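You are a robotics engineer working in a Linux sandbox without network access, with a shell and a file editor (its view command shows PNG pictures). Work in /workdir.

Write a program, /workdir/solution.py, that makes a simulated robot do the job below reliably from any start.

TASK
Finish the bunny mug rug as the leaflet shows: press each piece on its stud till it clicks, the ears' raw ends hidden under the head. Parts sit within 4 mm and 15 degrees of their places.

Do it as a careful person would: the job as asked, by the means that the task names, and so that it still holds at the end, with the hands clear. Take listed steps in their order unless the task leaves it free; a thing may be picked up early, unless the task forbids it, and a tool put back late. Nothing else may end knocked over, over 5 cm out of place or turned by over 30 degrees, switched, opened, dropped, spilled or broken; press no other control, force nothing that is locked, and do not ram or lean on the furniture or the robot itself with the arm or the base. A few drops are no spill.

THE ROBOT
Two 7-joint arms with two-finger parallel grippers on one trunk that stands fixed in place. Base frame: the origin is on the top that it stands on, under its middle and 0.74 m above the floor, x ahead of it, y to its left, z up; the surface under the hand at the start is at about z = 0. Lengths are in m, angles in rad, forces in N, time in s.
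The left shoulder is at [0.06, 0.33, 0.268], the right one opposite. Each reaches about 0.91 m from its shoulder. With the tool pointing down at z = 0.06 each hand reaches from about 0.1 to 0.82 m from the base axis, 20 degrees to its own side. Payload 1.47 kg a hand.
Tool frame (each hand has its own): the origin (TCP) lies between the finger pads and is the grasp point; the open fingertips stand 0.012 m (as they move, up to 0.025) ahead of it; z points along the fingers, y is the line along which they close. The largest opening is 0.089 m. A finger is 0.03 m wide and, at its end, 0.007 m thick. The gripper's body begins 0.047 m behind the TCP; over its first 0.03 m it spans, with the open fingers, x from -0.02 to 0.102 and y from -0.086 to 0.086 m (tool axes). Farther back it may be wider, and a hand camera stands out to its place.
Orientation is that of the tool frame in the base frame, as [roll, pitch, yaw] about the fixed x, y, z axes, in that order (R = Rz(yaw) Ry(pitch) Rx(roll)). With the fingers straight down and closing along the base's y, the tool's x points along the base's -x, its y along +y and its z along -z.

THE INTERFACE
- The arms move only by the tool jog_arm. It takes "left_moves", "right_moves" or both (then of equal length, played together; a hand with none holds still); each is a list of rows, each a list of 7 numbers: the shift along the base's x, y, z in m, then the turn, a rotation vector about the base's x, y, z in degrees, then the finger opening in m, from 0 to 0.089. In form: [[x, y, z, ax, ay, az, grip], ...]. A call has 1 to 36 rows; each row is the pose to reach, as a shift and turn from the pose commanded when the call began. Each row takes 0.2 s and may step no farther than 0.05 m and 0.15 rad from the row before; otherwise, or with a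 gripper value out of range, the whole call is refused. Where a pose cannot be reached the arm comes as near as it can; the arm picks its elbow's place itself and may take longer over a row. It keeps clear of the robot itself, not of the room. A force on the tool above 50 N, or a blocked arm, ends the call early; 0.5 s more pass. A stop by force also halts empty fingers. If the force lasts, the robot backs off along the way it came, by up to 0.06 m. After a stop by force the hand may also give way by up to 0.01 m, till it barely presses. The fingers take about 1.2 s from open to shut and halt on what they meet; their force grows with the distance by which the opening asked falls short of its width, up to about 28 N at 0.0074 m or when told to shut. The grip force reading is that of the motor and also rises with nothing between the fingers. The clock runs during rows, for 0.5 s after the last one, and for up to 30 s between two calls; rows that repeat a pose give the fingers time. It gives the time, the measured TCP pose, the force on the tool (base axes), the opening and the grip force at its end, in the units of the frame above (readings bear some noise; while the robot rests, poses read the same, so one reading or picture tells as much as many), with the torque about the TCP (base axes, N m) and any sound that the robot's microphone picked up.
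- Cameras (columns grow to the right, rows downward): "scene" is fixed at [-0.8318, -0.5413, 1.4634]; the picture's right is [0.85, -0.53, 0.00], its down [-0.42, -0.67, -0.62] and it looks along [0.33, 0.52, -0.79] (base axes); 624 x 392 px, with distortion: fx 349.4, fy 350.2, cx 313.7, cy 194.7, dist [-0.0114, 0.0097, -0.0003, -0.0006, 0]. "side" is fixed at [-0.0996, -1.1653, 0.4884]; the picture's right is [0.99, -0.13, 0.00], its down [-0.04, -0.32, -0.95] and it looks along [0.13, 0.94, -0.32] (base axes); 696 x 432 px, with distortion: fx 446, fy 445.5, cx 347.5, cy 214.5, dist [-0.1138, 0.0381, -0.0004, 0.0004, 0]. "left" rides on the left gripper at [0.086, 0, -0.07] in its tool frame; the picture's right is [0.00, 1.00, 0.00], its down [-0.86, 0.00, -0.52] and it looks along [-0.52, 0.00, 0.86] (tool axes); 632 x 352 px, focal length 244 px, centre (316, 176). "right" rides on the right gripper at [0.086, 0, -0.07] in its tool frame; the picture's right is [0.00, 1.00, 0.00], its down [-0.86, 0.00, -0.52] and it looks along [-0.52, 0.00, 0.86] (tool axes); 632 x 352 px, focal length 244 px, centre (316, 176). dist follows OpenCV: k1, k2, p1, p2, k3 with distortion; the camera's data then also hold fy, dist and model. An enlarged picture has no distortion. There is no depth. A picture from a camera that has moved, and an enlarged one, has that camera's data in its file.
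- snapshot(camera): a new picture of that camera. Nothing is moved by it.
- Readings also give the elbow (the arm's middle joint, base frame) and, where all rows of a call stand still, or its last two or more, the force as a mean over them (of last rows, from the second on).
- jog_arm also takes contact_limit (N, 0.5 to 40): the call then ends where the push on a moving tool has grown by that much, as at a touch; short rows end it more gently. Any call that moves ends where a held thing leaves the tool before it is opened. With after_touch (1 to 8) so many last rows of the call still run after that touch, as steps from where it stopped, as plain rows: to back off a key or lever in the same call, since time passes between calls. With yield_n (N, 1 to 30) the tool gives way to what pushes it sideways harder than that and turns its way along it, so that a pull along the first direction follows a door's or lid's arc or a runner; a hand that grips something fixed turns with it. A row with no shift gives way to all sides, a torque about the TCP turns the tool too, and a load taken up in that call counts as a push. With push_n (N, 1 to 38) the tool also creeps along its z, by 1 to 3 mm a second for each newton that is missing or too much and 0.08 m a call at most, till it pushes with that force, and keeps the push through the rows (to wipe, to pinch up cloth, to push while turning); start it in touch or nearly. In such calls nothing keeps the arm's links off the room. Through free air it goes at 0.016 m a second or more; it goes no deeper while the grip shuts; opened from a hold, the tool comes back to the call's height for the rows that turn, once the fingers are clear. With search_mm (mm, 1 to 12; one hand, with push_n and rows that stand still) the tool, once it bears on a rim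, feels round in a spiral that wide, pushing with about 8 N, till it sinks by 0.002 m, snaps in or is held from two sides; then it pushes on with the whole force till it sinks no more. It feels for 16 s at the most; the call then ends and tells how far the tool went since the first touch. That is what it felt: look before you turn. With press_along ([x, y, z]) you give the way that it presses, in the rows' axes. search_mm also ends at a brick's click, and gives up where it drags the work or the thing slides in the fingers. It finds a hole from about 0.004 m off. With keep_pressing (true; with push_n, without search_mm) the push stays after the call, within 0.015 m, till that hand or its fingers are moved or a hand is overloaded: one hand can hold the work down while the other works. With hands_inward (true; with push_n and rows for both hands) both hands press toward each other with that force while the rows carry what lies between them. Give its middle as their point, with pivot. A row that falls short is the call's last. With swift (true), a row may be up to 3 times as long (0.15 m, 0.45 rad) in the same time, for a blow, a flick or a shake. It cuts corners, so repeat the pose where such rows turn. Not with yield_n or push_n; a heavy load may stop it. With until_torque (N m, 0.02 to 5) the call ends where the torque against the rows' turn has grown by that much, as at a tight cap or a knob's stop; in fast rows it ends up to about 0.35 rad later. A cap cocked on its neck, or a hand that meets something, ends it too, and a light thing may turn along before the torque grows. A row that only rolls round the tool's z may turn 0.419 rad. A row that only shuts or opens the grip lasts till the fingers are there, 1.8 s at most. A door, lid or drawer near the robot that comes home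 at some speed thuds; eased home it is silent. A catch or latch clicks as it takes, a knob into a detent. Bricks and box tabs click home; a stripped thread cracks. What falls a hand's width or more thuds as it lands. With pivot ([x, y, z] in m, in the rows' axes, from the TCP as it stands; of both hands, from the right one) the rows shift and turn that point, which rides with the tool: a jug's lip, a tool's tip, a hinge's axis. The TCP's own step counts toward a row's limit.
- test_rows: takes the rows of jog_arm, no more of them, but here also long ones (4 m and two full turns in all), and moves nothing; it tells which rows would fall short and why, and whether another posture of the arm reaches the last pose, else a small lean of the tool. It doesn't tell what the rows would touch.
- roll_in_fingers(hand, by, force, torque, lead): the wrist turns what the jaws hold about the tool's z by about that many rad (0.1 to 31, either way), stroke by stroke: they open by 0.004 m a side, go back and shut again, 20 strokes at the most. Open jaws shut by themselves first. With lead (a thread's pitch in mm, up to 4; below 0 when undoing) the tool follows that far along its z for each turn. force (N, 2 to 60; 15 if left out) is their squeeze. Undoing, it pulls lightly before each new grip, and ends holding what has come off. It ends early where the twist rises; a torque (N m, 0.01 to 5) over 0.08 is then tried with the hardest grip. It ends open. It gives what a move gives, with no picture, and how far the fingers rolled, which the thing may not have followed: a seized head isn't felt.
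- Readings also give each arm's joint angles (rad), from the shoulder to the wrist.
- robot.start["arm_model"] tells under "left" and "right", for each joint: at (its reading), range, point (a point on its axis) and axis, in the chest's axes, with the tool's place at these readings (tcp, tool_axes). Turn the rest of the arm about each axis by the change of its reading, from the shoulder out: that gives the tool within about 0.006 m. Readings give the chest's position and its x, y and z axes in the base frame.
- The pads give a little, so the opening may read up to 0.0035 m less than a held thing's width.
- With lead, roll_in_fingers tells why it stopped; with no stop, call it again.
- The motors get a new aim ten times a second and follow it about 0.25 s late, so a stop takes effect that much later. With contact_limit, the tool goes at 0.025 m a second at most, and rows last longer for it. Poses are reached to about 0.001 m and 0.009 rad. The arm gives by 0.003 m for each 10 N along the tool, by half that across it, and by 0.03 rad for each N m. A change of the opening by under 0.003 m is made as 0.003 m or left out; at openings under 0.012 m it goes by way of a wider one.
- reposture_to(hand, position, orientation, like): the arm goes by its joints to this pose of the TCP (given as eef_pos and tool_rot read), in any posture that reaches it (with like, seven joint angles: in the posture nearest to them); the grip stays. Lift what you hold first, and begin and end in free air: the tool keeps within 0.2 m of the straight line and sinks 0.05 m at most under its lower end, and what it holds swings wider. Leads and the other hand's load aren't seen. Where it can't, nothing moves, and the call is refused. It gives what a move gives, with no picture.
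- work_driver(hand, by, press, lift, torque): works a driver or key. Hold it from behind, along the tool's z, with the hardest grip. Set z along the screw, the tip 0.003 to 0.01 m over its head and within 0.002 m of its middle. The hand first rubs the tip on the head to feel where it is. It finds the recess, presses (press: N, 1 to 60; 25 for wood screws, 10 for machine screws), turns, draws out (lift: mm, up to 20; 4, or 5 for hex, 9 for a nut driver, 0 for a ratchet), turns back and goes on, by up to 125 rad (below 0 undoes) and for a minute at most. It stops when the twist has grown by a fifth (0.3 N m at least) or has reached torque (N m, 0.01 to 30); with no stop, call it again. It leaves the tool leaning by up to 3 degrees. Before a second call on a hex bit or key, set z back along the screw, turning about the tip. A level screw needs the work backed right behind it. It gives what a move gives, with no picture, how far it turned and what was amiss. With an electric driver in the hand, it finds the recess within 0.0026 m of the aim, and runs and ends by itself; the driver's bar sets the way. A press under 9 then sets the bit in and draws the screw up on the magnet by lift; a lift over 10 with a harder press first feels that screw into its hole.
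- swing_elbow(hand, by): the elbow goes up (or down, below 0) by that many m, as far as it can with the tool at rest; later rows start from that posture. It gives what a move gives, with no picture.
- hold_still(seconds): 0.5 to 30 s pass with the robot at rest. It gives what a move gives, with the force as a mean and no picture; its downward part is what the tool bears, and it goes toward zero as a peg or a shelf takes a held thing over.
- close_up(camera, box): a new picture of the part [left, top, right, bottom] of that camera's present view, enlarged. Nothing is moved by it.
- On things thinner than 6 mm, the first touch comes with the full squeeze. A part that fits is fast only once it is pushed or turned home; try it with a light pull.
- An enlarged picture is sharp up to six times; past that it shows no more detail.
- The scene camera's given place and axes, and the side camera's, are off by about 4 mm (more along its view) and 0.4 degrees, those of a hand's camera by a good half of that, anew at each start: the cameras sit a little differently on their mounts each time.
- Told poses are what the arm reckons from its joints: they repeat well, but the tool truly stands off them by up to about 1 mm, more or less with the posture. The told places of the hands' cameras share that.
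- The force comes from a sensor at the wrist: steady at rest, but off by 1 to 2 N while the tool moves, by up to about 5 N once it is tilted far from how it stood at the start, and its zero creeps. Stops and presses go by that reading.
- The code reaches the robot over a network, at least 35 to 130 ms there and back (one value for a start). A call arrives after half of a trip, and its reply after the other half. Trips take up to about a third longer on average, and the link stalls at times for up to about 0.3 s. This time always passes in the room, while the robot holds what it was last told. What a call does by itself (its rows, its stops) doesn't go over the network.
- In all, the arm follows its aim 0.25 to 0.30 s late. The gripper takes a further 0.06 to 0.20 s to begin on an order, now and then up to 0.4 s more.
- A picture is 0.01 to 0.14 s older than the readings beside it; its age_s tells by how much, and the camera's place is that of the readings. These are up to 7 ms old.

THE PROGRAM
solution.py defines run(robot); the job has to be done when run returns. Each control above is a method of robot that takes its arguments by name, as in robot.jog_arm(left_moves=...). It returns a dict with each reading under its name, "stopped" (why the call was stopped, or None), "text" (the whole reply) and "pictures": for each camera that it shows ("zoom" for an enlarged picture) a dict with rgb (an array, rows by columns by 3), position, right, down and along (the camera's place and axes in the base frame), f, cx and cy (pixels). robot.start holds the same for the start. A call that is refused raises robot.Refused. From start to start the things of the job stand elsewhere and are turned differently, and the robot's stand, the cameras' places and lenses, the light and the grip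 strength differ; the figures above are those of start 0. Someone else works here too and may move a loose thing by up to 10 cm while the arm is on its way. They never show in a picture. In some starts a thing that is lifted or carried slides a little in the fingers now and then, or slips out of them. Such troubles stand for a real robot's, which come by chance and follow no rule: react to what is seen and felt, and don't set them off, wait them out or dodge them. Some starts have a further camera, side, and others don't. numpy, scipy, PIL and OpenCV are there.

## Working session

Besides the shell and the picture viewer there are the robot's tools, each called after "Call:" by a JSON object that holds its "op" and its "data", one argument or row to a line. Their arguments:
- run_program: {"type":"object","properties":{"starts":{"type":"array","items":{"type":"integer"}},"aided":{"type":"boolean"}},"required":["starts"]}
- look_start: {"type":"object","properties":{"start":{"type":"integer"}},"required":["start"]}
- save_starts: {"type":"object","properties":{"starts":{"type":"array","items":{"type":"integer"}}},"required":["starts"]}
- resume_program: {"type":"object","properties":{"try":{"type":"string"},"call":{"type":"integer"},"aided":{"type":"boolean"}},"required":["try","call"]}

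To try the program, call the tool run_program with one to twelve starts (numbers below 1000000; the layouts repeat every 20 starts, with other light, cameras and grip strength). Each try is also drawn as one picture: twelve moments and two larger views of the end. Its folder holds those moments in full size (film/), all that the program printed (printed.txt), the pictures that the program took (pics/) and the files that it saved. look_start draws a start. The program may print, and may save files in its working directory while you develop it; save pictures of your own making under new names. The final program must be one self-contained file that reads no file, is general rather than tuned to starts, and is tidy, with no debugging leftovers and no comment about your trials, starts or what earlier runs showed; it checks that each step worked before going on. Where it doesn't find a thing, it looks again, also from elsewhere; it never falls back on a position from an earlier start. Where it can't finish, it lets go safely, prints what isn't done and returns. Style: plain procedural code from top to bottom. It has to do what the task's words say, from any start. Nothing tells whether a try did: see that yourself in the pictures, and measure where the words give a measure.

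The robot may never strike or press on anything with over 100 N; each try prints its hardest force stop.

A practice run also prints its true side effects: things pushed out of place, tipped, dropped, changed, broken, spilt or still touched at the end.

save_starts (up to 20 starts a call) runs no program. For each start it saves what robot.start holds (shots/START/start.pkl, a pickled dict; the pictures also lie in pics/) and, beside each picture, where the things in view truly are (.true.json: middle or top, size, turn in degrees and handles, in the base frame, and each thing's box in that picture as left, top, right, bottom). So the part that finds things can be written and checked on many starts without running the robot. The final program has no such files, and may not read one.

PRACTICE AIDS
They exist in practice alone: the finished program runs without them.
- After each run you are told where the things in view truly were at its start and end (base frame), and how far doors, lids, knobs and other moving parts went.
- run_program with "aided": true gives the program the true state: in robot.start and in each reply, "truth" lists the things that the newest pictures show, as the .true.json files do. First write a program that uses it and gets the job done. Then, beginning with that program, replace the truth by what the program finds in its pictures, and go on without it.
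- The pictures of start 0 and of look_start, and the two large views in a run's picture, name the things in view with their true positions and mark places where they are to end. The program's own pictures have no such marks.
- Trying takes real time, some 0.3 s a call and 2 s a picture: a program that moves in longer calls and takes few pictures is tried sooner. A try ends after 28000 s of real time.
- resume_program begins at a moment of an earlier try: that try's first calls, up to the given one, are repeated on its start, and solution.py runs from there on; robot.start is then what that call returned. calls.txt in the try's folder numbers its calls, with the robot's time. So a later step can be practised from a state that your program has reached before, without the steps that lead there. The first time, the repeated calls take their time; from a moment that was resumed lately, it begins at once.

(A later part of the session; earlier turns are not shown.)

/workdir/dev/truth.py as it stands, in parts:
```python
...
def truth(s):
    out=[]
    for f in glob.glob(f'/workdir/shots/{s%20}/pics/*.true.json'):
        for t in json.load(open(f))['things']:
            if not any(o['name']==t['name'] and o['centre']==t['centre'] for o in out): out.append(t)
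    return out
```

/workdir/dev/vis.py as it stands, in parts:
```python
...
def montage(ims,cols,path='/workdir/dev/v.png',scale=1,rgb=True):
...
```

```bash
cd /workdir; cat dev/lib0.py; cat dev/geo.py; cat dev/cal0.py; cat dev/vis.py; cat dev/truth.py; nproc; free -g
```

```text
import numpy as np, cv2, pickle, time
from scipy.spatial.transform import Rotation as Rot
S={}
def pose(hand):
    r=S['last']
    return np.array(r[hand+'_eef_pos']), Rot.from_euler('xyz',r[hand+'_tool_rot'])
def down(yaw=0,pitch=0):
    return Rot.from_euler('z',yaw,degrees=True)*Rot.from_euler('y',pitch,degrees=True)*Rot.from_euler('xyz',[np.pi,0,np.pi])
def jog(robot,hand,rows,**k):
    r=robot.jog_arm(**{hand+'_moves':[list(map(float,x)) for x in rows]},**k)
    S['last']=r
    return r
def goto(robot,hand,p,R,grip,step=0.04,**k):
    p0,R0=pose(hand)
    d=np.array(p)-p0; rv=(R*R0.inv()).as_rotvec()
    n=int(max(1,np.ceil(np.linalg.norm(d)/step),np.ceil(np.linalg.norm(rv)/0.13)))
    rows=[[*(d*i/n),*np.degrees(rv*i/n),grip] for i in range(1,n+1)]
    r=jog(robot,hand,rows+[rows[-1]],**k)
    return r
def project(p,X):
    d=np.asarray(X,float)-p['position']
    z=d@p['along']
    return np.stack([p['cx']+p['f']*(d@p['right'])/z,p['cy']+p['f']*(d@p['down'])/z],-1)
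CAMR=np.array([[0,1,0],[-0.8567,0,-0.5158],[-0.5158,0,0.8567]])
def cam(hand):
    p,R=pose(hand); M=R.as_matrix()
    return dict(position=p+M@[0.086,0,-0.07],right=M@CAMR[0],down=M@CAMR[1],along=M@CAMR[2],f=244.2,cx=316,cy=176)
def zoom_at(robot,hand,X,k):
    u,v=project(cam(hand),X)
    w,h=632/k,352/k
    l=np.clip(u-w/2,0,632-w);t=np.clip(v-h/2,0,352-h)
    return robot.close_up(camera=hand,box=[int(l),int(t),int(l+w),int(t+h)])['pictures']['zoom']
def look_from(robot,hand,X,dist,yaw=0,pitch=31,grip=0.089,back=0.0):
    R=down(yaw,pitch)
    c=np.array(X)+[0,0,dist]+Rot.from_euler('z',yaw,degrees=True).apply([back,0,0])
    return goto(robot,hand,c-R.apply([0.086,0,-0.07]),R,grip)
def short(r,hand):
    return (r['stopped'] or '')[:60],r['time_s'],r[hand+'_eef_pos'],r[hand+'_tool_rot'],r[hand+'_wrist_force'],r[hand+'_ft_torque'],r[hand+'_width'],r[hand+'_gripper_force'],[(k,v) for k,v in r.items() if 'sound' in k or 'heard' in k or 'click' in k]
def rep(robot,hand,p,R,like=None):
    k={} if like is None else dict(like=list(map(float,like)))
    try:
        r=robot.reposture_to(hand=hand,position=list(map(float,p)),orientation=list(map(float,R.as_euler('xyz'))),**k)
        S['last']=r; return r
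    except robot.Refused as e: print('refused',e)
def tip(w): return 0.0123+np.sqrt(0.055**2-(w/2-0.009)**2)-0.042
def wrap(a): return (a+180)%360-180
def fly(robot,hand,p,yaw,grip):
    # right arm only, tool down
    p0,R0=pose(hand)
    y0=np.degrees(np.arctan2(-R0.as_matrix()[1,0],-R0.as_matrix()[0,0]))
    b=lambda p:np.degrees(np.arctan2(p[1]+0.33,p[0]-0.06))
    un=lambda y,p:b(p)-180+wrap(y-b(p)+180)
    a,c=un(y0,p0),un(yaw,p)
    d=np.array(p)-p0
    n=int(max(1,np.ceil(np.linalg.norm(d)/0.04),np.ceil(abs(c-a)/10)))
    n=int(max(1,np.ceil(np.linalg.norm(d)/0.04),np.ceil(abs(c-a)/8)))
    while True:
        m=min(n,30); p1,R1=pose(hand)
        rows=[[*(d*i/n),0,0,(c-a)*i/n,grip] for i in range(1,m+1)]
        jog(robot,hand,rows)
        if m==n: break
        d=d*(1-m/n); a=a+(c-a)*m/n; n-=m
    return goto(robot,hand,p,down(yaw),grip)
def dirv(a): return np.array([np.cos(np.radians(a)),np.sin(np.radians(a))])
def settle(robot,H,p,R,g):
    for i in range(3):
        goto(robot,H,p,R,g,step=0.01)
        if np.linalg.norm(pose(H)[0]-p)<0.0003: break
def grab(robot,H,X,yaw,w,g,gap=0.0025,extra=0.016):
    o=w+extra
    fly(robot,H,[*X,0.10],yaw,o)
    z=0.003+gap+tip(w)
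    goto(robot,H,[*X,z+0.02],down(yaw),o)
    settle(robot,H,np.array([*X,z]),down(yaw),o)
    r=jog(robot,H,[[0,0,0,0,0,0,g]]*3);print('grab',short(r,H))
    r=goto(robot,H,[*X,0.10],down(yaw),g)
    return z-0.003
def extra(r):
    return [l for l in r['text'].split('\n') if not l.startswith(('left','right','chest','time'))]
def slow(robot,H,X,yaw,z,g,n=14,lim=30):
    fly(robot,H,[*X,0.10],yaw,g)
    goto(robot,H,[*X,z+0.012],down(yaw),g)
    settle(robot,H,np.array([*X,z+0.007]),down(yaw),g)
    for i in range(n):
        r=jog(robot,H,[[0,0,-0.001,0,0,0,g]]*2)
        print(i,((pose(H)[0]-[*X,z])*1000).round(1),r[H+'_wrist_force'],r[H+'_ft_torque'],r[H+'_width'],extra(r))
        if r[H+'_wrist_force'][2]>lim: break
def find(robot,name,near,cam='right'):
    r=robot.snapshot(camera=cam)
    T=[t for t in r['truth'] if t['name'].endswith(name)]
    return min(T,key=lambda t:np.hypot(t['centre'][0]-near[0],t['centre'][1]-near[1]))
import numpy as np, cv2
from scipy.spatial.transform import Rotation as Rot
from scipy.optimize import least_squares
def fixed(p,fix):
    A=np.array([p['right'],p['down'],p['along']],float)
    A=Rot.from_matrix(A.T).as_matrix()
    q=dict(p); q['position']=p['position']+A@fix[:3]
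    B=A@Rot.from_rotvec(fix[3:]).as_matrix()
    q['right'],q['down'],q['along']=B.T
    return q
def project(p,X):
    d=np.asarray(X,float)-p['position']
    z=d@p['along']
    return np.stack([p['cx']-.5+p['f']*(d@p['right'])/z,p['cy']-.5+p['f']*(d@p['down'])/z],-1)
def backproject(p,uv,z):
    uv=np.asarray(uv,float)
    d=(uv[...,:1]-p['cx']+.5)/p['f']*p['right']+(uv[...,1:]-p['cy']+.5)/p['f']*p['down']+p['along']
    return p['position']+d*((z-p['position'][2])/d[...,2])[...,None]
def grid(c,yaw,half,res):
    # picture: up = +u, left = +v
    u=np.arange(half[0],-half[0]-res/2,-res); v=np.arange(half[1],-half[1]-res/2,-res)
    U,V=np.meshgrid(u,v,indexing='ij')
    return np.stack([c[0]+U*np.cos(yaw)-V*np.sin(yaw),c[1]+U*np.sin(yaw)+V*np.cos(yaw),0*U+c[2]],-1)
def ortho(p,G):
    uv=project(p,G).astype(np.float32)
    return cv2.remap(p['rgb'],uv[...,0],uv[...,1],cv2.INTER_LINEAR)
import sys; sys.path.insert(0,'/workdir/dev')
from geo import *; from vis import *
import pickle
D=pickle.load(open('runs/005_start0/data.pkl','rb'))
P=[d['pic'] for d in D[:12]]
fix=np.zeros(6); z=0.009; res=0.0005
for it in range(3):
    G=grid([0.387,-0.03,z],0,(0.11,0.145),res)
    O=[ortho(fixed(p,fix),G) for p in P]
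    g=[cv2.GaussianBlur(o.astype(np.float32),(0,0),0.8)-cv2.GaussianBlur(o.astype(np.float32),(0,0),5) for o in O]
    obs=[]
    h=16;s=18 if it==0 else 4
    for i in range(42,G.shape[0]-42,24):
        for j in range(42,G.shape[1]-42,24):
            if np.hypot(*(G[i,j,:2]-[0.355,0.036]))<0.036: continue
            T=g[8][i-h:i+h+1,j-h:j+h+1]
            for k in range(len(P)):
                if k==8 or (O[k][i-h-s:i+h+s+1,j-h-s:j+h+s+1].sum(-1)==0).any(): continue
                m=cv2.matchTemplate(g[k][i-h-s:i+h+s+1,j-h-s:j+h+s+1],T,cv2.TM_CCOEFF_NORMED)
                a,b=np.unravel_index(m.argmax(),m.shape)
                if m.max()<0.7 or min(a,b)==0 or max(a,b)==2*s: continue
                da=(m[a-1,b]-m[a+1,b])/(2*(m[a-1,b]-2*m[a,b]+m[a+1,b])); db=(m[a,b-1]-m[a,b+1])/(2*(m[a,b-1]-2*m[a,b]+m[a,b+1]))
                X=G[i,j]-np.array([a+da-s,b+db-s,0])*res
                obs.append([k,*project(fixed(P[8],fix),G[i,j]),*project(fixed(P[k],fix),X)])
    obs=np.array(obs)
    def f(x):
        r=np.zeros((len(obs),2))
        for k in range(len(P)):
            m=obs[:,0]==k
            r[m]=(backproject(fixed(P[8],x[:6]),obs[m,1:3],x[6])-backproject(fixed(P[k],x[:6]),obs[m,3:5],x[6]))[:,:2]
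        return r.ravel()*1000
    o=least_squares(f,[*fix,z],loss='soft_l1',f_scale=0.2,x_scale=0.001)
    fix,z=o.x[:6],o.x[6]
    print(len(obs),np.round(o.x*1000,2),np.median(abs(o.fun)))
    r=o.fun.reshape(-1,2)
for k in range(len(P)):
    m=obs[:,0]==k
    if m.any(): print(k,m.sum(),np.median(r[m],0).round(2),r[m].std(0).round(2))
np.save('dev/fix0r.npy',fix)
G=grid([0.387,-0.03,z],0,(0.11,0.145),0.00025)
montage([np.median([ortho(fixed(P[k],fix),G) for k in (0,6,8)],0)],1)
import cv2,numpy as np
def montage(ims,cols,path='/workdir/dev/v.png',scale=1,rgb=True):
    h=max(i.shape[0] for i in ims);w=max(i.shape[1] for i in ims)
    rows=-(-len(ims)//cols)
    M=np.zeros((rows*h,cols*w,3),np.uint8)
    for k,i in enumerate(ims):
        if i.ndim==2:i=np.dstack([i]*3)
        M[k//cols*h:k//cols*h+i.shape[0],k%cols*w:k%cols*w+i.shape[1]]=np.clip(i,0,255)
    if scale!=1:M=cv2.resize(M,None,fx=scale,fy=scale,interpolation=cv2.INTER_AREA)
    cv2.imwrite(path,M[...,::-1] if rgb else M)
import json,glob
def truth(s):
    out=[]
    for f in glob.glob(f'/workdir/shots/{s%20}/pics/*.true.json'):
        for t in json.load(open(f))['things']:
            if not any(o['name']==t['name'] and o['centre']==t['centre'] for o in out): out.append(t)
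    return out
2
               total        used        free      shared  buff/cache   available
Mem:               3           0           3           0           0           3
Swap:              0           0           0
```

View /workdir/runs/012_start7/film.png

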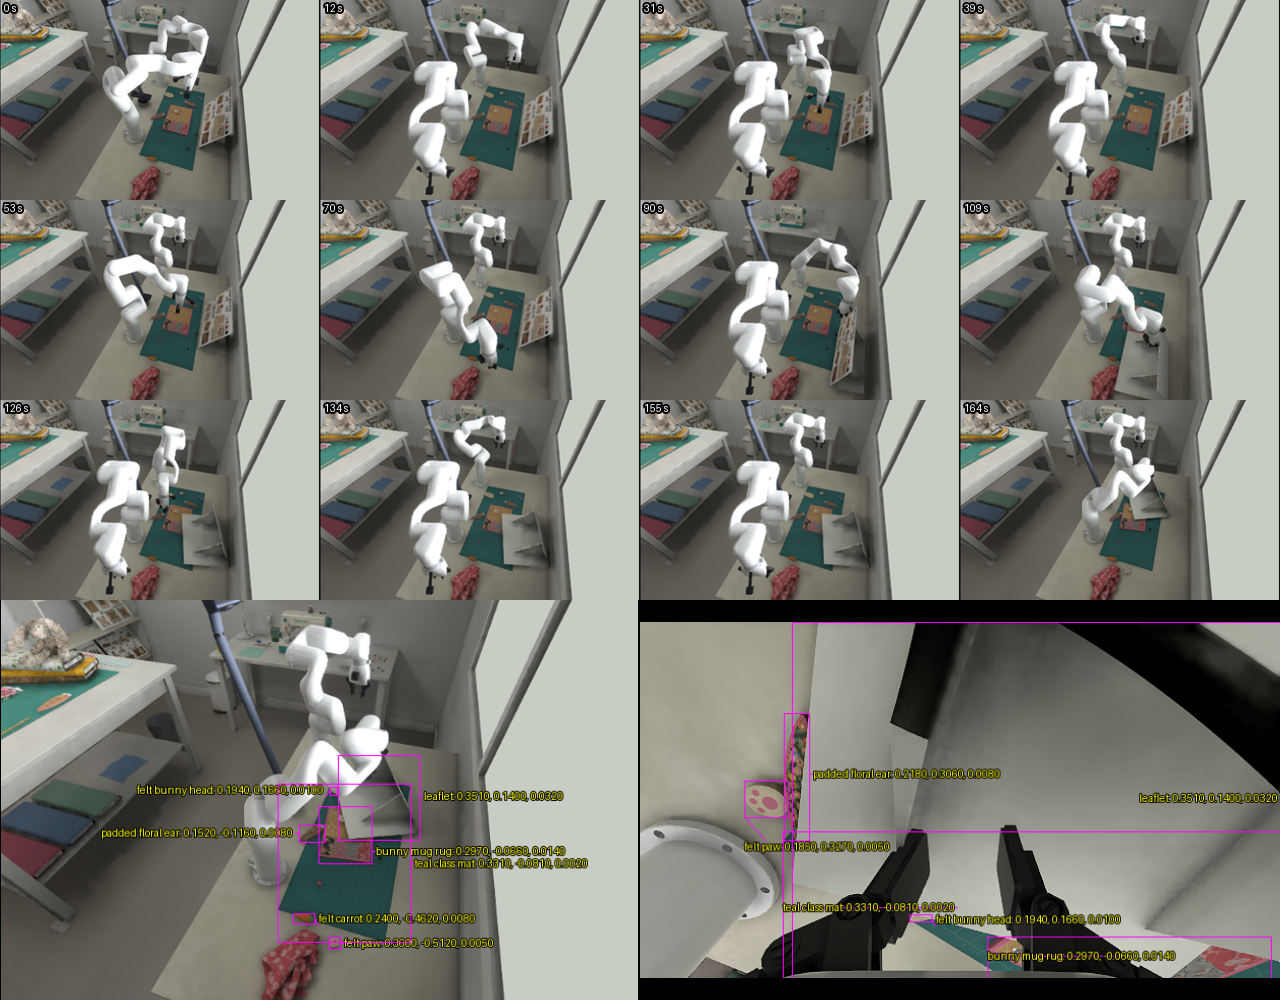

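```bash
cd /workdir; cat runs/012_start7/printed.txt | cut -c1-260; ls runs/012_start7 runs/012_start7/film; awk '{print substr($0,1,200)}' runs/012_start7/calls.txt | sed -n 40,100p
```

```text
left [ 0.241 -0.461  0.09 ] [-179.   -0.] left hand would fall short: row 16, 17, 18, 19, 20 (row 16: the arm is stretched; short by 0.072 m and 0.035 rad; no clear posture reaches the last pose from here)
left [ 0.241 -0.461  0.09 ] [ 1. -0.] left hand would fall short: row 14, 15, 16, 17, 18, 19, 20 (row 14: joint 7 at its end (1 is at the shoulder); short by 0.023 m and 1.466 rad; no clear posture reaches the last pose from here)
nose left [ 0.255 -0.327  0.008] 90 True [0.888, 1.052, 0.768, 1.045, -0.682, 1.267, -0.01]
eye right [ 0.458 -0.32   0.008] 225 False [-0.538, -0.021, 0.559, 2.478, 0.028, 0.663, -0.787]
eye right [ 0.5   -0.186  0.008] 270 False [-0.506, 0.202, 0.789, 2.295, -0.147, 0.621, -1.038]
left [ 0.204 -0.077  0.09 ] [42. -0.] left hand would fall short: row 9, 10, 11 (row 9: the arm would meet the robot's body; short by 0.025 m and 1.292 rad; another posture of the arm reaches the last pose)
ear left [ 0.167 -0.11   0.008] 222 True [0.059, 0.262, 1.176, 2.351, -0.374, 0.728, 2.246]
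ear left [0.414 0.111 0.008] 167 True [-1.159, 0.492, 1.73, 2.548, -0.696, 0.81, 0.885]
head right [0.194 0.166 0.01 ] 526 True [0.429, 0.545, 0.962, 2.009, -0.576, 0.894, 1.95]
left [0.486 0.209 0.09 ] [45. -0.] left hand would fall short: row 9, 10, 11 (row 9: joint 7 at its end (1 is at the shoulder); short by 0.005 m and 0.454 rad; another posture of the arm reaches the last pose)
right [0.486 0.209 0.09 ] [45. -0.] right hand would fall short: row 8, 9, 10, 11, 12 (row 8: joint 7 at its end (1 is at the shoulder); short by 0.01 m and 0.611 rad; another posture of the arm reaches the last pose)
UNREACHABLE {'name': 'dotted bow', 'centre': [0.486, 0.209, 0.008], 'size': [0.048, 0.023, 0.01], 'yaw': 135.0, 'tilt': 0, 'foot_top_z': [0.003, 0.014]}
paw right [0.3   0.223 0.008] 226 False [0.499, 0.761, 0.852, 1.616, -0.658, 1.023, 0.756]
runs/012_start7:
calls.txt
data.pkl
film
film.png
pics
printed.txt
solution.py

runs/012_start7/film:
00_0s.png
01_12s.png
02_31s.png
03_39s.png
04_53s.png
05_70s.png
06_90s.png
07_109s.png
08_126s.png
09_134s.png
10_155s.png
11_164s.png
40 82.2 s jog_arm
41 82.3 s test_rows
42 90.0 s jog_arm
43 93.0 s jog_arm
44 93.1 s close_up
45 94.3 s jog_arm
46 102.2 s jog_arm
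47 105.0 s jog_arm
48 105.1 s test_rows
49 109.1 s jog_arm
50 109.2 s close_up
51 109.3 s test_rows
52 111.3 s jog_arm
53 111.4 s close_up
54 113.3 s jog_arm
55 119.3 s jog_arm
56 119.4 s test_rows
57 119.6 s test_rows
58 126.0 s jog_arm
59 126.1 s close_up
60 126.2 s test_rows
61 128.8 s jog_arm
62 128.9 s close_up
63 130.1 s jog_arm
64 134.5 s jog_arm
65 138.2 s reposture_to
66 138.3 s test_rows
67 145.9 s jog_arm
68 145.9 s close_up
69 147.4 s jog_arm
70 155.0 s jog_arm
71 155.1 s test_rows
72 155.2 s test_rows
73 155.3 s test_rows
74 163.1 s jog_arm
75 164.3 s jog_arm
76 164.4 s close_up
```

```bash
cd /workdir; python -c "
import pickle,numpy as np
s=pickle.load(open('shots/0/start.pkl','rb'))
print(s.keys())
import pprint; pprint.pprint(s['arm_model'],width=200)
print(s['text'][:1500])
"
```

```text
dict_keys(['stopped', 'text', 'time_s', 'left_eef_pos', 'left_tool_rot', 'left_wrist_force', 'left_ft_torque', 'left_width', 'left_gripper_force', 'left_joint angles', 'left_elbow', 'right_eef_pos', 'right_tool_rot', 'right_wrist_force', 'right_ft_torque', 'right_width', 'right_gripper_force', 'right_joint angles', 'right_elbow', 'chest position', 'chest axes', 'pictures', 'arm_model'])
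{'left': {'at': [-0.91769, -0.58713, 0.46391, 2.22826, 0.25237, 1.45368, 2.58885],
          'axis': [[0.0, 0.0, -1.0], [-0.7942, 0.6076, 0.0], [0.3366, 0.44, -0.8325], [-0.4839, 0.8393, 0.2479], [-0.8451, -0.5217, 0.1166], [-0.5253, 0.8509, -0.0001], [-0.0002, 0.0, 1.0]],
          'point': [[0.06, 0.33, 0.0], [0.06, 0.33, 0.0], [-0.0386, 0.2011, 0.244], [0.0038, 0.2179, 0.27], [0.3108, 0.3847, 0.3046], [0.3108, 0.3847, 0.3046], [0.3755, 0.4246, 0.2076]],
          'range': [[-3.05433, 3.05433], [-2.02458, 2.05949], [-3.05433, 3.05433], [-0.05236, 3.15905], [-3.05433, 3.05433], [-1.65806, 3.10669], [-3.05433, 3.05433]],
          'slides': [False, False, False, False, False, False, False],
          'tcp': [0.3756, 0.4246, 0.0578],
          'tool_axes': [[-1.0, -0.0004, -0.0002], [-0.0004, 1.0, 0.0], [0.0002, 0.0, -1.0]]},
 'right': {'at': [0.54158, 0.18448, 0.18727, 1.67779, -0.0356, 1.28334, -2.40611],
           'axis': [[0.0, 0.0, 1.0], [-0.5155, 0.8569, 0.0], [0.1572, 0.0945, 0.983], [-0.6633, 0.7476, 0.0341], [0.7107, 0.6435, -0.2842], [-0.6712, 0.7413, 0.0001], [-0.0006, -0.0004, -1.0]],
           'point': [[0.06, -0.33, 0.0], [0.06, -0.33, 0.0], [0.106, -0.3023, 0.2881], [0.1445, -0.2678, 0.2786], [0.4061, -0.0347, 0.2555], [0.4061, -0.0347, 0.2555], [0.4623, 0.0163, 0.1585]],
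           'range': [[-3.05433, 3.05433], [-2.02458, 2.05949], [-3.05433, 3.05433], [-0.05236, 3.15905], [-3.05433, 3.05433], [-1.65806, 3.10669], [-3.05433, 3.05433]],
           'slides': [False, False, False, False, False, False, False],
           'tcp': [0.4622, 0.0162, 0.0087],
           'tool_axes': [[-1.0, -0.0003, 0.0006], [-0.0003, 1.0, -0.0004], [-0.0006, -0.0004, -1.0]]}}
time_s: 0.0
left_eef_pos: [0.3757, 0.4246, 0.3255]
left_tool_rot: [-3.141, 0.0, 3.141]
left_wrist_force: [0.0, 0.0, 0.0]
left_ft_torque: [0.0, 0.0, 0.0]
left_width: 0.0888
left_gripper_force: 0.1
left_joint angles: [-0.918, -0.586, 0.464, 2.229, 0.253, 1.454, 2.588]
left_elbow: [0.004, 0.2181, 0.5379]
right_eef_pos: [0.4622, 0.0162, 0.2766]
right_tool_rot: [3.141, 0.0, 3.141]
right_wrist_force: [0.0, 0.0, 0.0]
right_ft_torque: [0.0, 0.0, 0.0]
right_width: 0.0888
right_gripper_force: 0.0
right_joint angles: [0.541, 0.185, 0.187, 1.677, -0.035, 1.283, -2.407]
right_elbow: [0.1438, -0.268, 0.5471]
chest position: [-0.0, -0.0001, 0.2678]
chest axes: [[1.0, 0.0, 0.0], [0.0, 1.0, 0.0], [0.0, 0.0, 1.0]]
```

```bash
cd /workdir; python -c "
import sys; sys.path.insert(0,'dev')
from vis import *
import cv2
montage([cv2.imread(f'runs/012_start7/film/{n}.png') for n in ('05_70s','06_90s')],2,rgb=False)
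"; python - <<'E'
import sys; sys.path.insert(0,'/workdir/dev')
from truth import *
import numpy as np
for s in range(20):
    T=truth(s)
    rug=[t for t in T if 'rug' in t['name']][0]
    print(s,'rug',rug['centre'][:2],rug.get('yaw'),' | '.join(f"{t['name'].split()[-1]} {t['centre'][0]:.3f},{t['centre'][1]:.3f},{t['yaw']:.0f}" for t in sorted(T,key=lambda t:t['name']) if 'size' in t and t['size'][0]<0.1 and t['name'].split()[-1] in ('ear','head','eye','nose','paw','bow','carrot')))
E
```

```text
0 rug [0.387, -0.03] -90.0 eye 0.503,-0.267,88 | eye 0.199,-0.085,29 | nose 0.517,-0.371,-160 | bow 0.306,0.221,98 | head 0.205,0.170,79 | carrot 0.454,-0.411,101 | paw 0.237,0.078,-52 | paw 0.244,-0.227,-134 | ear 0.347,0.319,81 | ear 0.250,-0.360,-135
1 rug [0.387, -0.03] -90.0 eye 0.149,-0.248,134 | nose 0.456,-0.383,120 | bow 0.239,0.027,53 | head 0.212,0.157,158 | carrot 0.330,-0.360,-143 | paw 0.282,0.278,-175 | paw 0.204,-0.129,-64 | ear 0.456,0.261,-168 | ear 0.236,-0.334,167
2 rug [0.387, -0.08] -90.0 eye 0.237,-0.372,-90 | nose 0.483,-0.405,-104 | bow 0.174,0.023,87 | head 0.288,0.182,88 | carrot 0.301,-0.293,-62 | paw 0.523,0.173,46 | paw 0.268,-0.416,-116 | ear 0.420,0.132,-82 | ear 0.435,-0.307,-104
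3 rug [0.387, -0.03] -90.0 eye 0.256,-0.042,29 | eye 0.548,-0.077,75 | nose 0.258,0.037,133 | bow 0.517,0.290,-116 | head 0.218,0.110,-155 | carrot 0.272,-0.317,-5 | paw 0.209,0.218,97 | paw 0.266,-0.418,-47 | ear 0.420,0.182,-82 | ear 0.479,-0.348,145
4 rug [0.387, -0.18] -90.0 eye 0.394,-0.345,-11 | eye 0.234,-0.146,65 | nose 0.240,-0.473,93 | bow 0.488,0.160,-166 | head 0.226,-0.053,-70 | carrot 0.327,-0.514,-43 | paw 0.487,0.096,-85 | paw 0.513,-0.493,-167 | ear 0.252,0.079,-121 | ear 0.236,-0.386,10
5 rug [0.387, 0.02] -90.0 eye 0.254,-0.336,46 | eye 0.355,-0.325,90 | nose 0.520,-0.320,-178 | bow 0.513,0.292,152 | head 0.206,0.254,50 | carrot 0.205,-0.283,-56 | paw 0.252,0.154,-88 | paw 0.238,-0.079,-153 | ear 0.402,0.405,-86 | ear 0.370,-0.190,-145
6 rug [0.387, 0.02] -90.0 eye 0.224,0.135,-47 | eye 0.274,-0.198,-89 | bow 0.262,0.328,7 | head 0.330,0.240,29 | carrot 0.199,-0.095,48 | paw 0.371,0.376,66 | paw 0.239,-0.258,30 | ear 0.487,0.295,42 | ear 0.514,-0.265,-22
7 rug [0.337, -0.08] -90.0 eye 0.458,-0.320,128 | eye 0.500,-0.186,-112 | nose 0.255,-0.327,100 | bow 0.486,0.209,135 | head 0.194,0.166,166 | carrot 0.241,-0.461,-89 | paw 0.300,0.223,136 | paw 0.360,-0.512,144 | ear 0.414,0.111,-103 | ear 0.167,-0.110,132
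8 rug [0.387, 0.02] -90.0 eye 0.230,0.118,-23 | eye 0.448,-0.273,142 | nose 0.533,-0.256,-39 | bow 0.190,0.246,144 | head 0.216,-0.003,78 | carrot 0.255,-0.355,26 | paw 0.519,0.361,-11 | paw 0.202,-0.186,-47 | ear 0.491,0.224,-110 | ear 0.379,-0.345,60
9 rug [0.387, -0.08] -90.0 eye 0.533,-0.101,63 | eye 0.236,-0.332,175 | nose 0.265,-0.327,91 | bow 0.538,-0.043,-2 | head 0.427,0.271,-153 | carrot 0.273,-0.446,127 | paw 0.523,0.248,67 | paw 0.209,-0.166,-151 | ear 0.424,0.107,-72 | ear 0.428,-0.387,158
10 rug [0.387, -0.08] -90.0 eye 0.530,-0.366,-25 | eye 0.538,-0.137,-109 | nose 0.205,-0.297,162 | bow 0.384,0.225,147 | head 0.212,0.126,-123 | carrot 0.398,-0.440,75 | paw 0.531,-0.043,-152 | paw 0.327,-0.305,-173 | ear 0.534,0.200,81 | ear 0.417,-0.319,25
11 rug [0.387, -0.08] -90.0 eye 0.218,-0.245,1 | nose 0.198,-0.332,-180 | bow 0.285,0.129,-113 | head 0.324,0.283,-66 | carrot 0.385,-0.360,121 | paw 0.465,0.286,-35 | paw 0.256,-0.329,-54 | ear 0.208,0.038,-170 | ear 0.496,-0.370,2
12 rug [0.387, -0.08] -90.0 eye 0.323,-0.465,-2 | eye 0.361,-0.247,33 | nose 0.463,-0.451,-111 | bow 0.403,0.287,150 | head 0.178,0.054,18 | carrot 0.396,-0.398,47 | paw 0.545,0.096,170 | paw 0.262,-0.456,153 | ear 0.254,0.233,-79 | ear 0.510,-0.337,-17
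13 rug [0.337, -0.13] -90.0 eye 0.185,-0.112,176 | nose 0.402,-0.494,53 | bow 0.498,0.197,-1 | head 0.209,0.179,107 | carrot 0.163,-0.456,-124 | paw 0.311,0.086,168 | paw 0.170,-0.222,150 | ear 0.422,0.152,6 | ear 0.287,-0.468,-25
14 rug [0.387, -0.03] -90.0 eye 0.551,-0.171,-72 | eye 0.245,-0.291,36 | nose 0.344,-0.258,40 | bow 0.250,0.290,139 | head 0.511,0.242,68 | carrot 0.239,-0.348,-89 | paw 0.426,0.334,169 | paw 0.330,-0.352,-125 | ear 0.200,-0.106,145 | ear 0.506,-0.307,172
15 rug [0.387, 0.07] -90.0 eye 0.477,-0.251,-159 | eye 0.396,-0.337,-95 | nose 0.344,-0.228,144 | bow 0.312,0.350,14 | head 0.214,0.211,-10 | carrot 0.232,0.006,-160 | paw 0.250,0.355,-17 | paw 0.238,-0.093,32 | ear 0.487,0.297,87 | ear 0.436,-0.156,152
16 rug [0.387, -0.08] -90.0 eye 0.531,-0.015,-121 | eye 0.284,-0.244,174 | bow 0.539,0.253,128 | head 0.326,0.244,-72 | carrot 0.244,-0.325,53 | paw 0.228,0.061,-10 | paw 0.279,-0.410,-52 | ear 0.450,0.212,-147 | ear 0.421,-0.283,-62
17 rug [0.387, -0.03] -90.0 eye 0.529,-0.067,-158 | eye 0.292,-0.369,-85 | nose 0.439,-0.368,69 | bow 0.352,0.361,112 | head 0.234,0.243,36 | carrot 0.389,-0.368,178 | paw 0.457,0.342,122 | paw 0.225,-0.290,-135 | ear 0.420,0.182,-82 | ear 0.535,-0.291,-76
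18 rug [0.387, 0.07] -90.0 eye 0.459,-0.292,94 | bow 0.527,0.240,-126 | head 0.302,0.399,46 | carrot 0.189,-0.135,67 | paw 0.517,0.348,-34 | paw 0.248,-0.233,-162 | ear 0.436,0.424,-22 | ear 0.451,-0.153,-68
19 rug [0.387, 0.02] -90.0 eye 0.376,-0.148,-37 | eye 0.303,-0.350,-30 | nose 0.511,-0.042,148 | bow 0.294,0.375,157 | head 0.228,0.247,-67 | carrot 0.471,-0.243,-73 | paw 0.496,0.300,-140 | paw 0.261,-0.273,158 | ear 0.378,0.350,12 | ear 0.206,-0.068,31
```

View /workdir/dev/v.png

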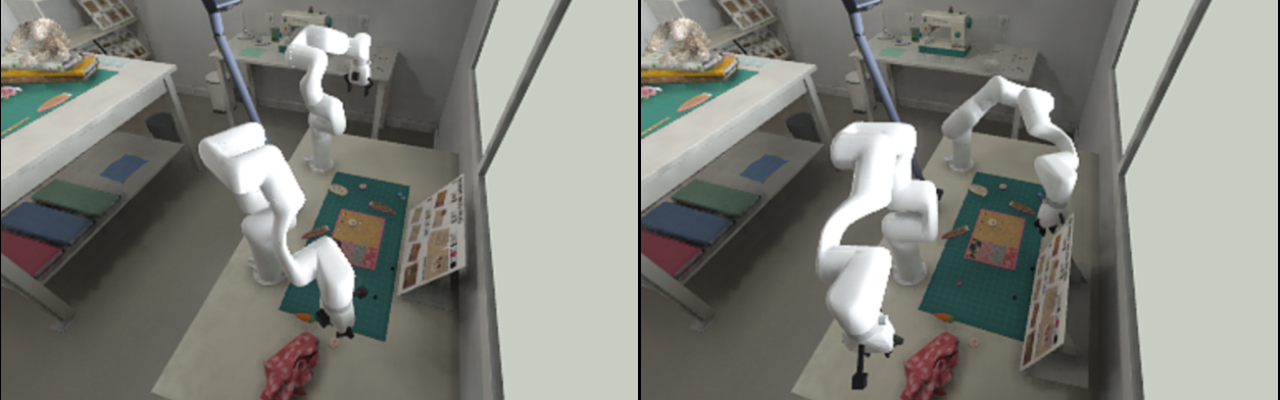

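```bash
cd /workdir; python - <<'E'
import sys; sys.path.insert(0,'dev')
from vis import *
import pickle
D=pickle.load(open('runs/012_start1/data.pkl','rb'))
print([(d['tag'],d['hand'],d.get('name')) for d in D])
montage([d['pic']['rgb'] for d in D if d['tag']=='pre'],3,scale=0.75)
montage([d['pic']['rgb'] for d in D if d['tag']!='pre'],3,path='dev/v2.png',scale=0.75)
D=pickle.load(open('runs/007_start0/data.pkl','rb'))
print([{k:v for k,v in d.items() if k not in('pic','truth')} for d in D][:40])
E
```

```text
[('survey', 'left', None), ('survey', 'left', None), ('cal', 'left', None), ('cal', 'left', None), ('cal', 'left', None), ('cal', 'left', None), ('survey', 'right', None), ('survey', 'right', None), ('cal', 'right', None), ('cal', 'right', None), ('cal', 'right', None), ('cal', 'right', None), ('pre', 'right', 'nose'), ('pre', 'right', 'carrot'), ('pre', 'left', 'ear'), ('pre', 'left', 'paw'), ('pre', 'left', 'eye'), ('pre', 'right', 'bow'), ('pre', 'right', 'head'), ('pre', 'left', 'ear'), ('pre', 'right', 'paw')]
[{'tag': 'carroth', 'hand': 'right', 'pos': [0.4542, -0.4113, 0.1204], 'rot': [-3.141, -0.002, 0.192], 'w': 0.0181}, {'tag': 'carrot', 'hand': 'left', 'pos': [0.3503, 0.0299, 0.1599], 'rot': [3.136, 1.046, 1.569], 'w': 0.0888}, {'tag': 'eyeh', 'hand': 'right', 'pos': [0.5031, -0.2673, 0.1205], 'rot': [3.138, -0.002, 1.571], 'w': 0.0141}, {'tag': 'eye', 'hand': 'left', 'pos': [0.3495, 0.03, 0.1599], 'rot': [3.14, 1.047, 1.566], 'w': 0.0888}, {'tag': 'pawh', 'hand': 'right', 'pos': [0.2439, -0.227, 0.1196], 'rot': [-3.141, 0.002, 2.373], 'w': 0.0237}, {'tag': 'paw', 'hand': 'left', 'pos': [0.3497, 0.03, 0.1597], 'rot': [3.14, 1.047, 1.571], 'w': 0.0888}, {'tag': 'bowh', 'hand': 'right', 'pos': [0.3058, 0.2207, 0.1201], 'rot': [3.142, 0.002, 0.141], 'w':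 0.0477}, {'tag': 'bow', 'hand': 'left', 'pos': [0.3507, 0.0301, 0.1603], 'rot': [3.14, 1.047, 1.571], 'w': 0.0888}, {'tag': 'headh', 'hand': 'right', 'pos': [0.2044, 0.1703, 0.1196], 'rot': [-3.14, -0.003, 1.38], 'w': 0.04}, {'tag': 'head', 'hand': 'left', 'pos': [0.3501, 0.0298, 0.16], 'rot': [3.14, 1.048, 1.569], 'w': 0.0888}, {'tag': 'earh', 'hand': 'right', 'pos': [0.3611, 0.3166, 0.1206], 'rot': [-3.14, -0.005, -0.162], 'w': 0.0389}, {'tag': 'ear', 'hand': 'left', 'pos': [0.3502, 0.0303, 0.1603], 'rot': [3.133, 1.049, 1.56], 'w': 0.0888}]
```

View /workdir/dev/v.png

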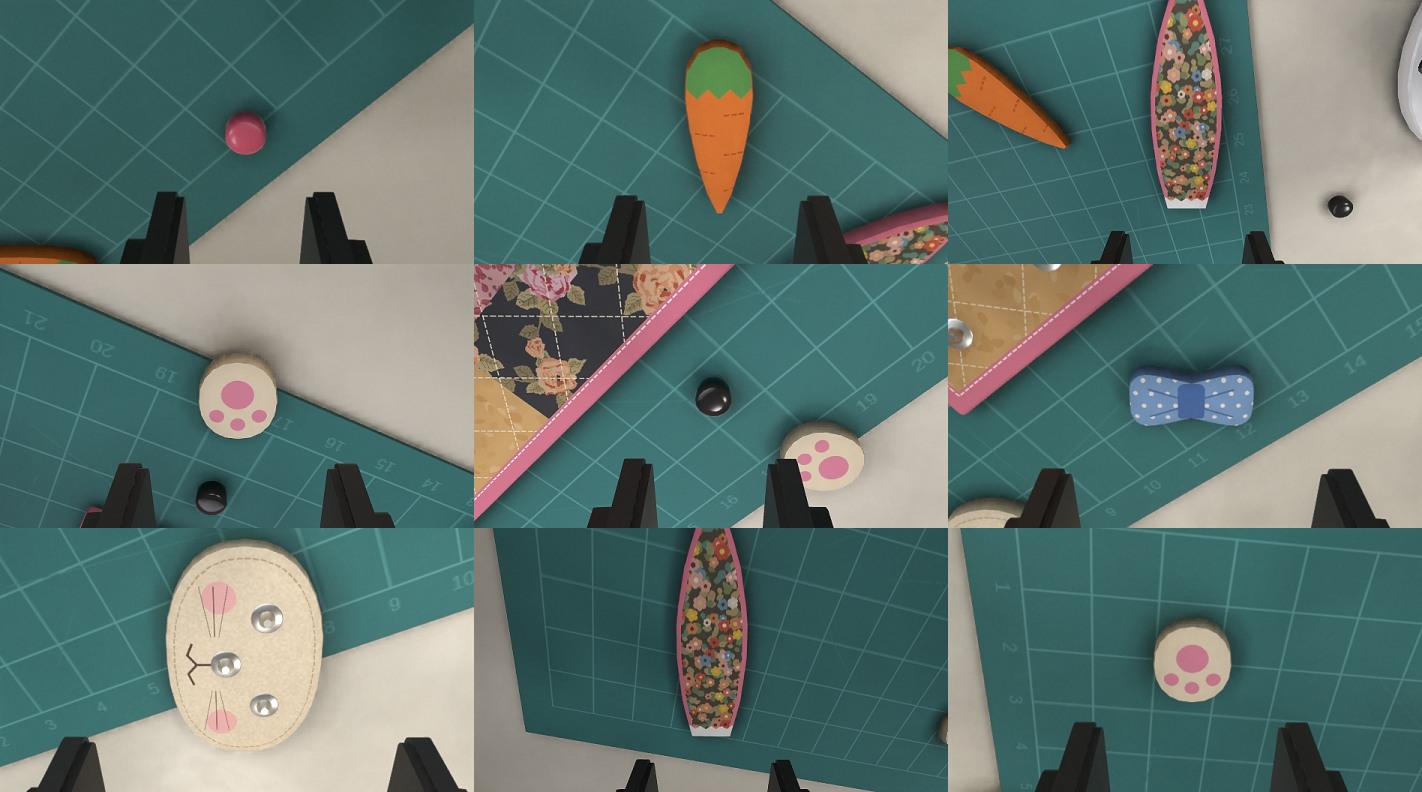

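View /workdir/dev/v2.png

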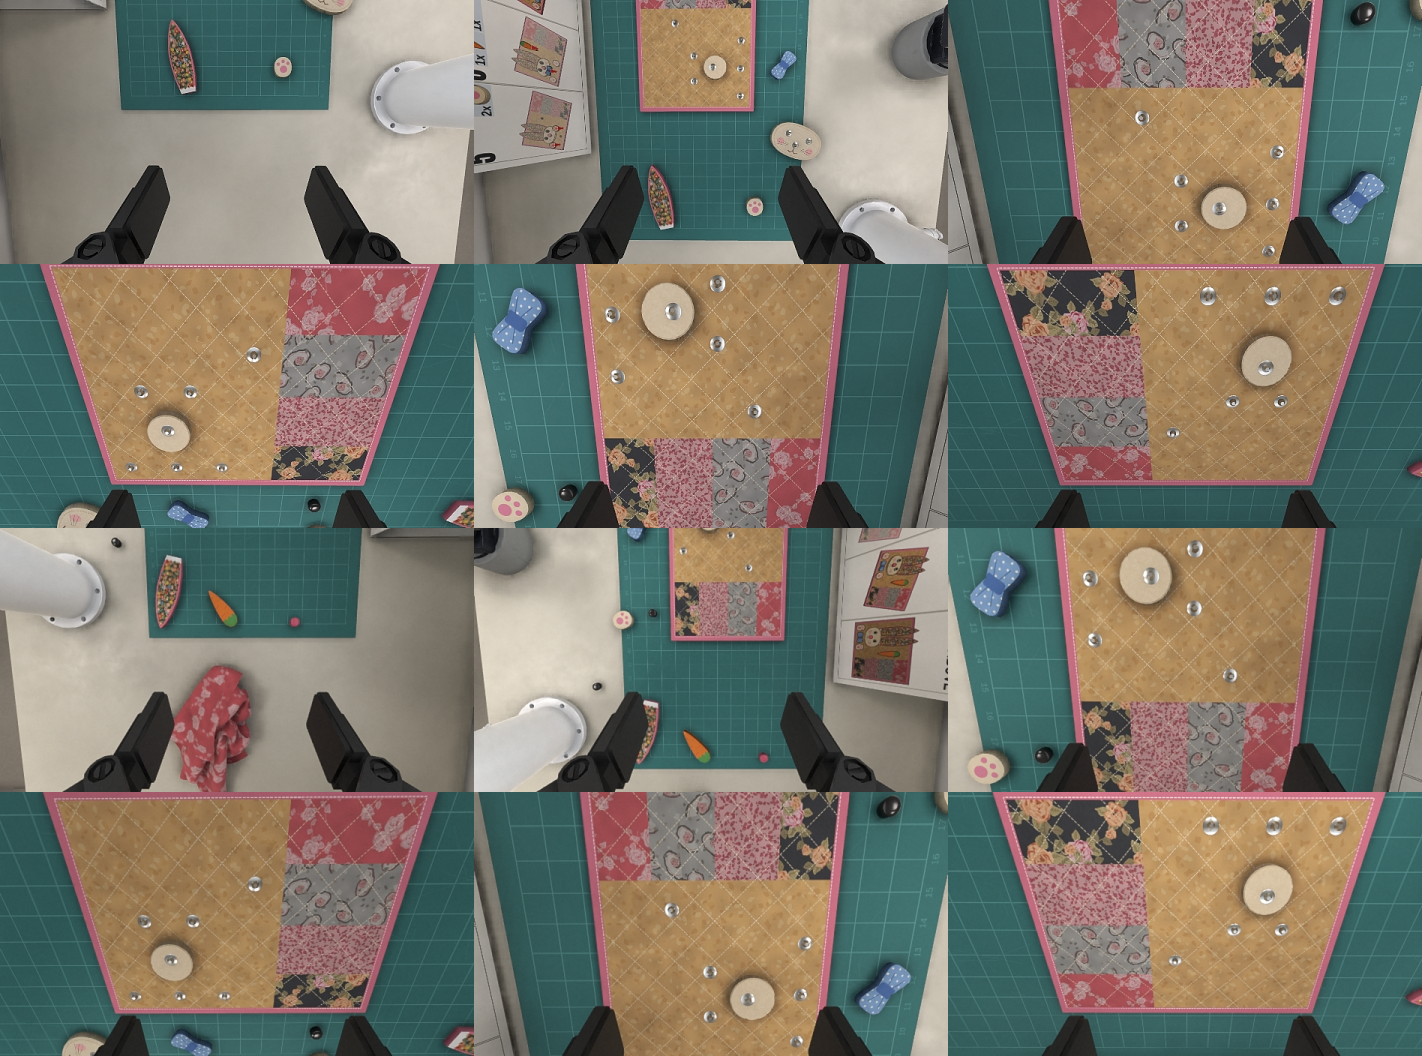

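```bash
cd /workdir; python - <<'E'
import sys; sys.path.insert(0,'dev')
from vis import *
import pickle
D=pickle.load(open('runs/007_start0/data.pkl','rb'))
montage([d['pic']['rgb'] for d in D[0::2]]+[d['pic']['rgb'] for d in D[1::2]],3,scale=0.75)
print([round(d['pic']['f']) for d in D])
E
```

```text
[728, 977, 1456, 1457, 1215, 1456, 977, 1215, 610, 851, 488, 488]
```

View /workdir/dev/v.png

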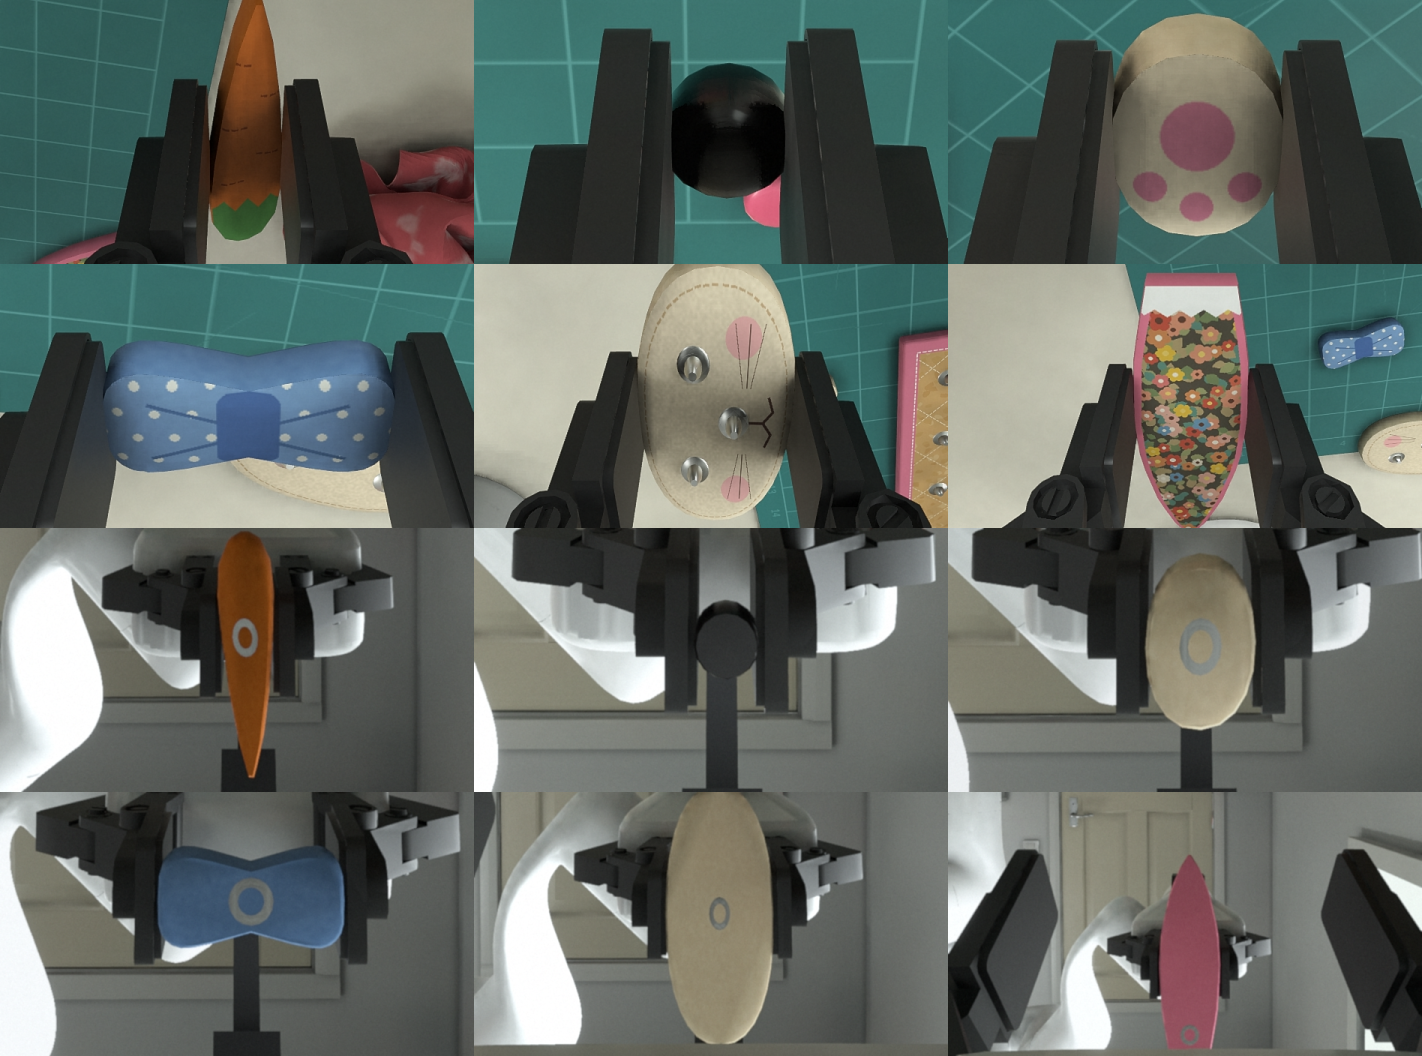

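```bash
cd /workdir; python - <<'E'
import sys; sys.path.insert(0,'dev')
from vis import *
ims=[]
for n in ('ear','head','carrot','bow','paw'):
    t=np.load(f'dev/tex_{n}.npy'); print(n,t.shape,t.dtype)
    w={'ear':180,'head':380,'carrot':120,'bow':210,'paw':140}[n]
    c=t.shape[1]//2
    ims.append(t[:,max(0,c-w):c+w+1])
montage([np.hstack(ims)],1,scale=0.75)
E
```

```text
ear (1041, 401, 3) uint8
head (1041, 801, 3) uint8
carrot (1041, 321, 3) uint8
bow (1041, 481, 3) uint8
paw (1041, 321, 3) uint8
```

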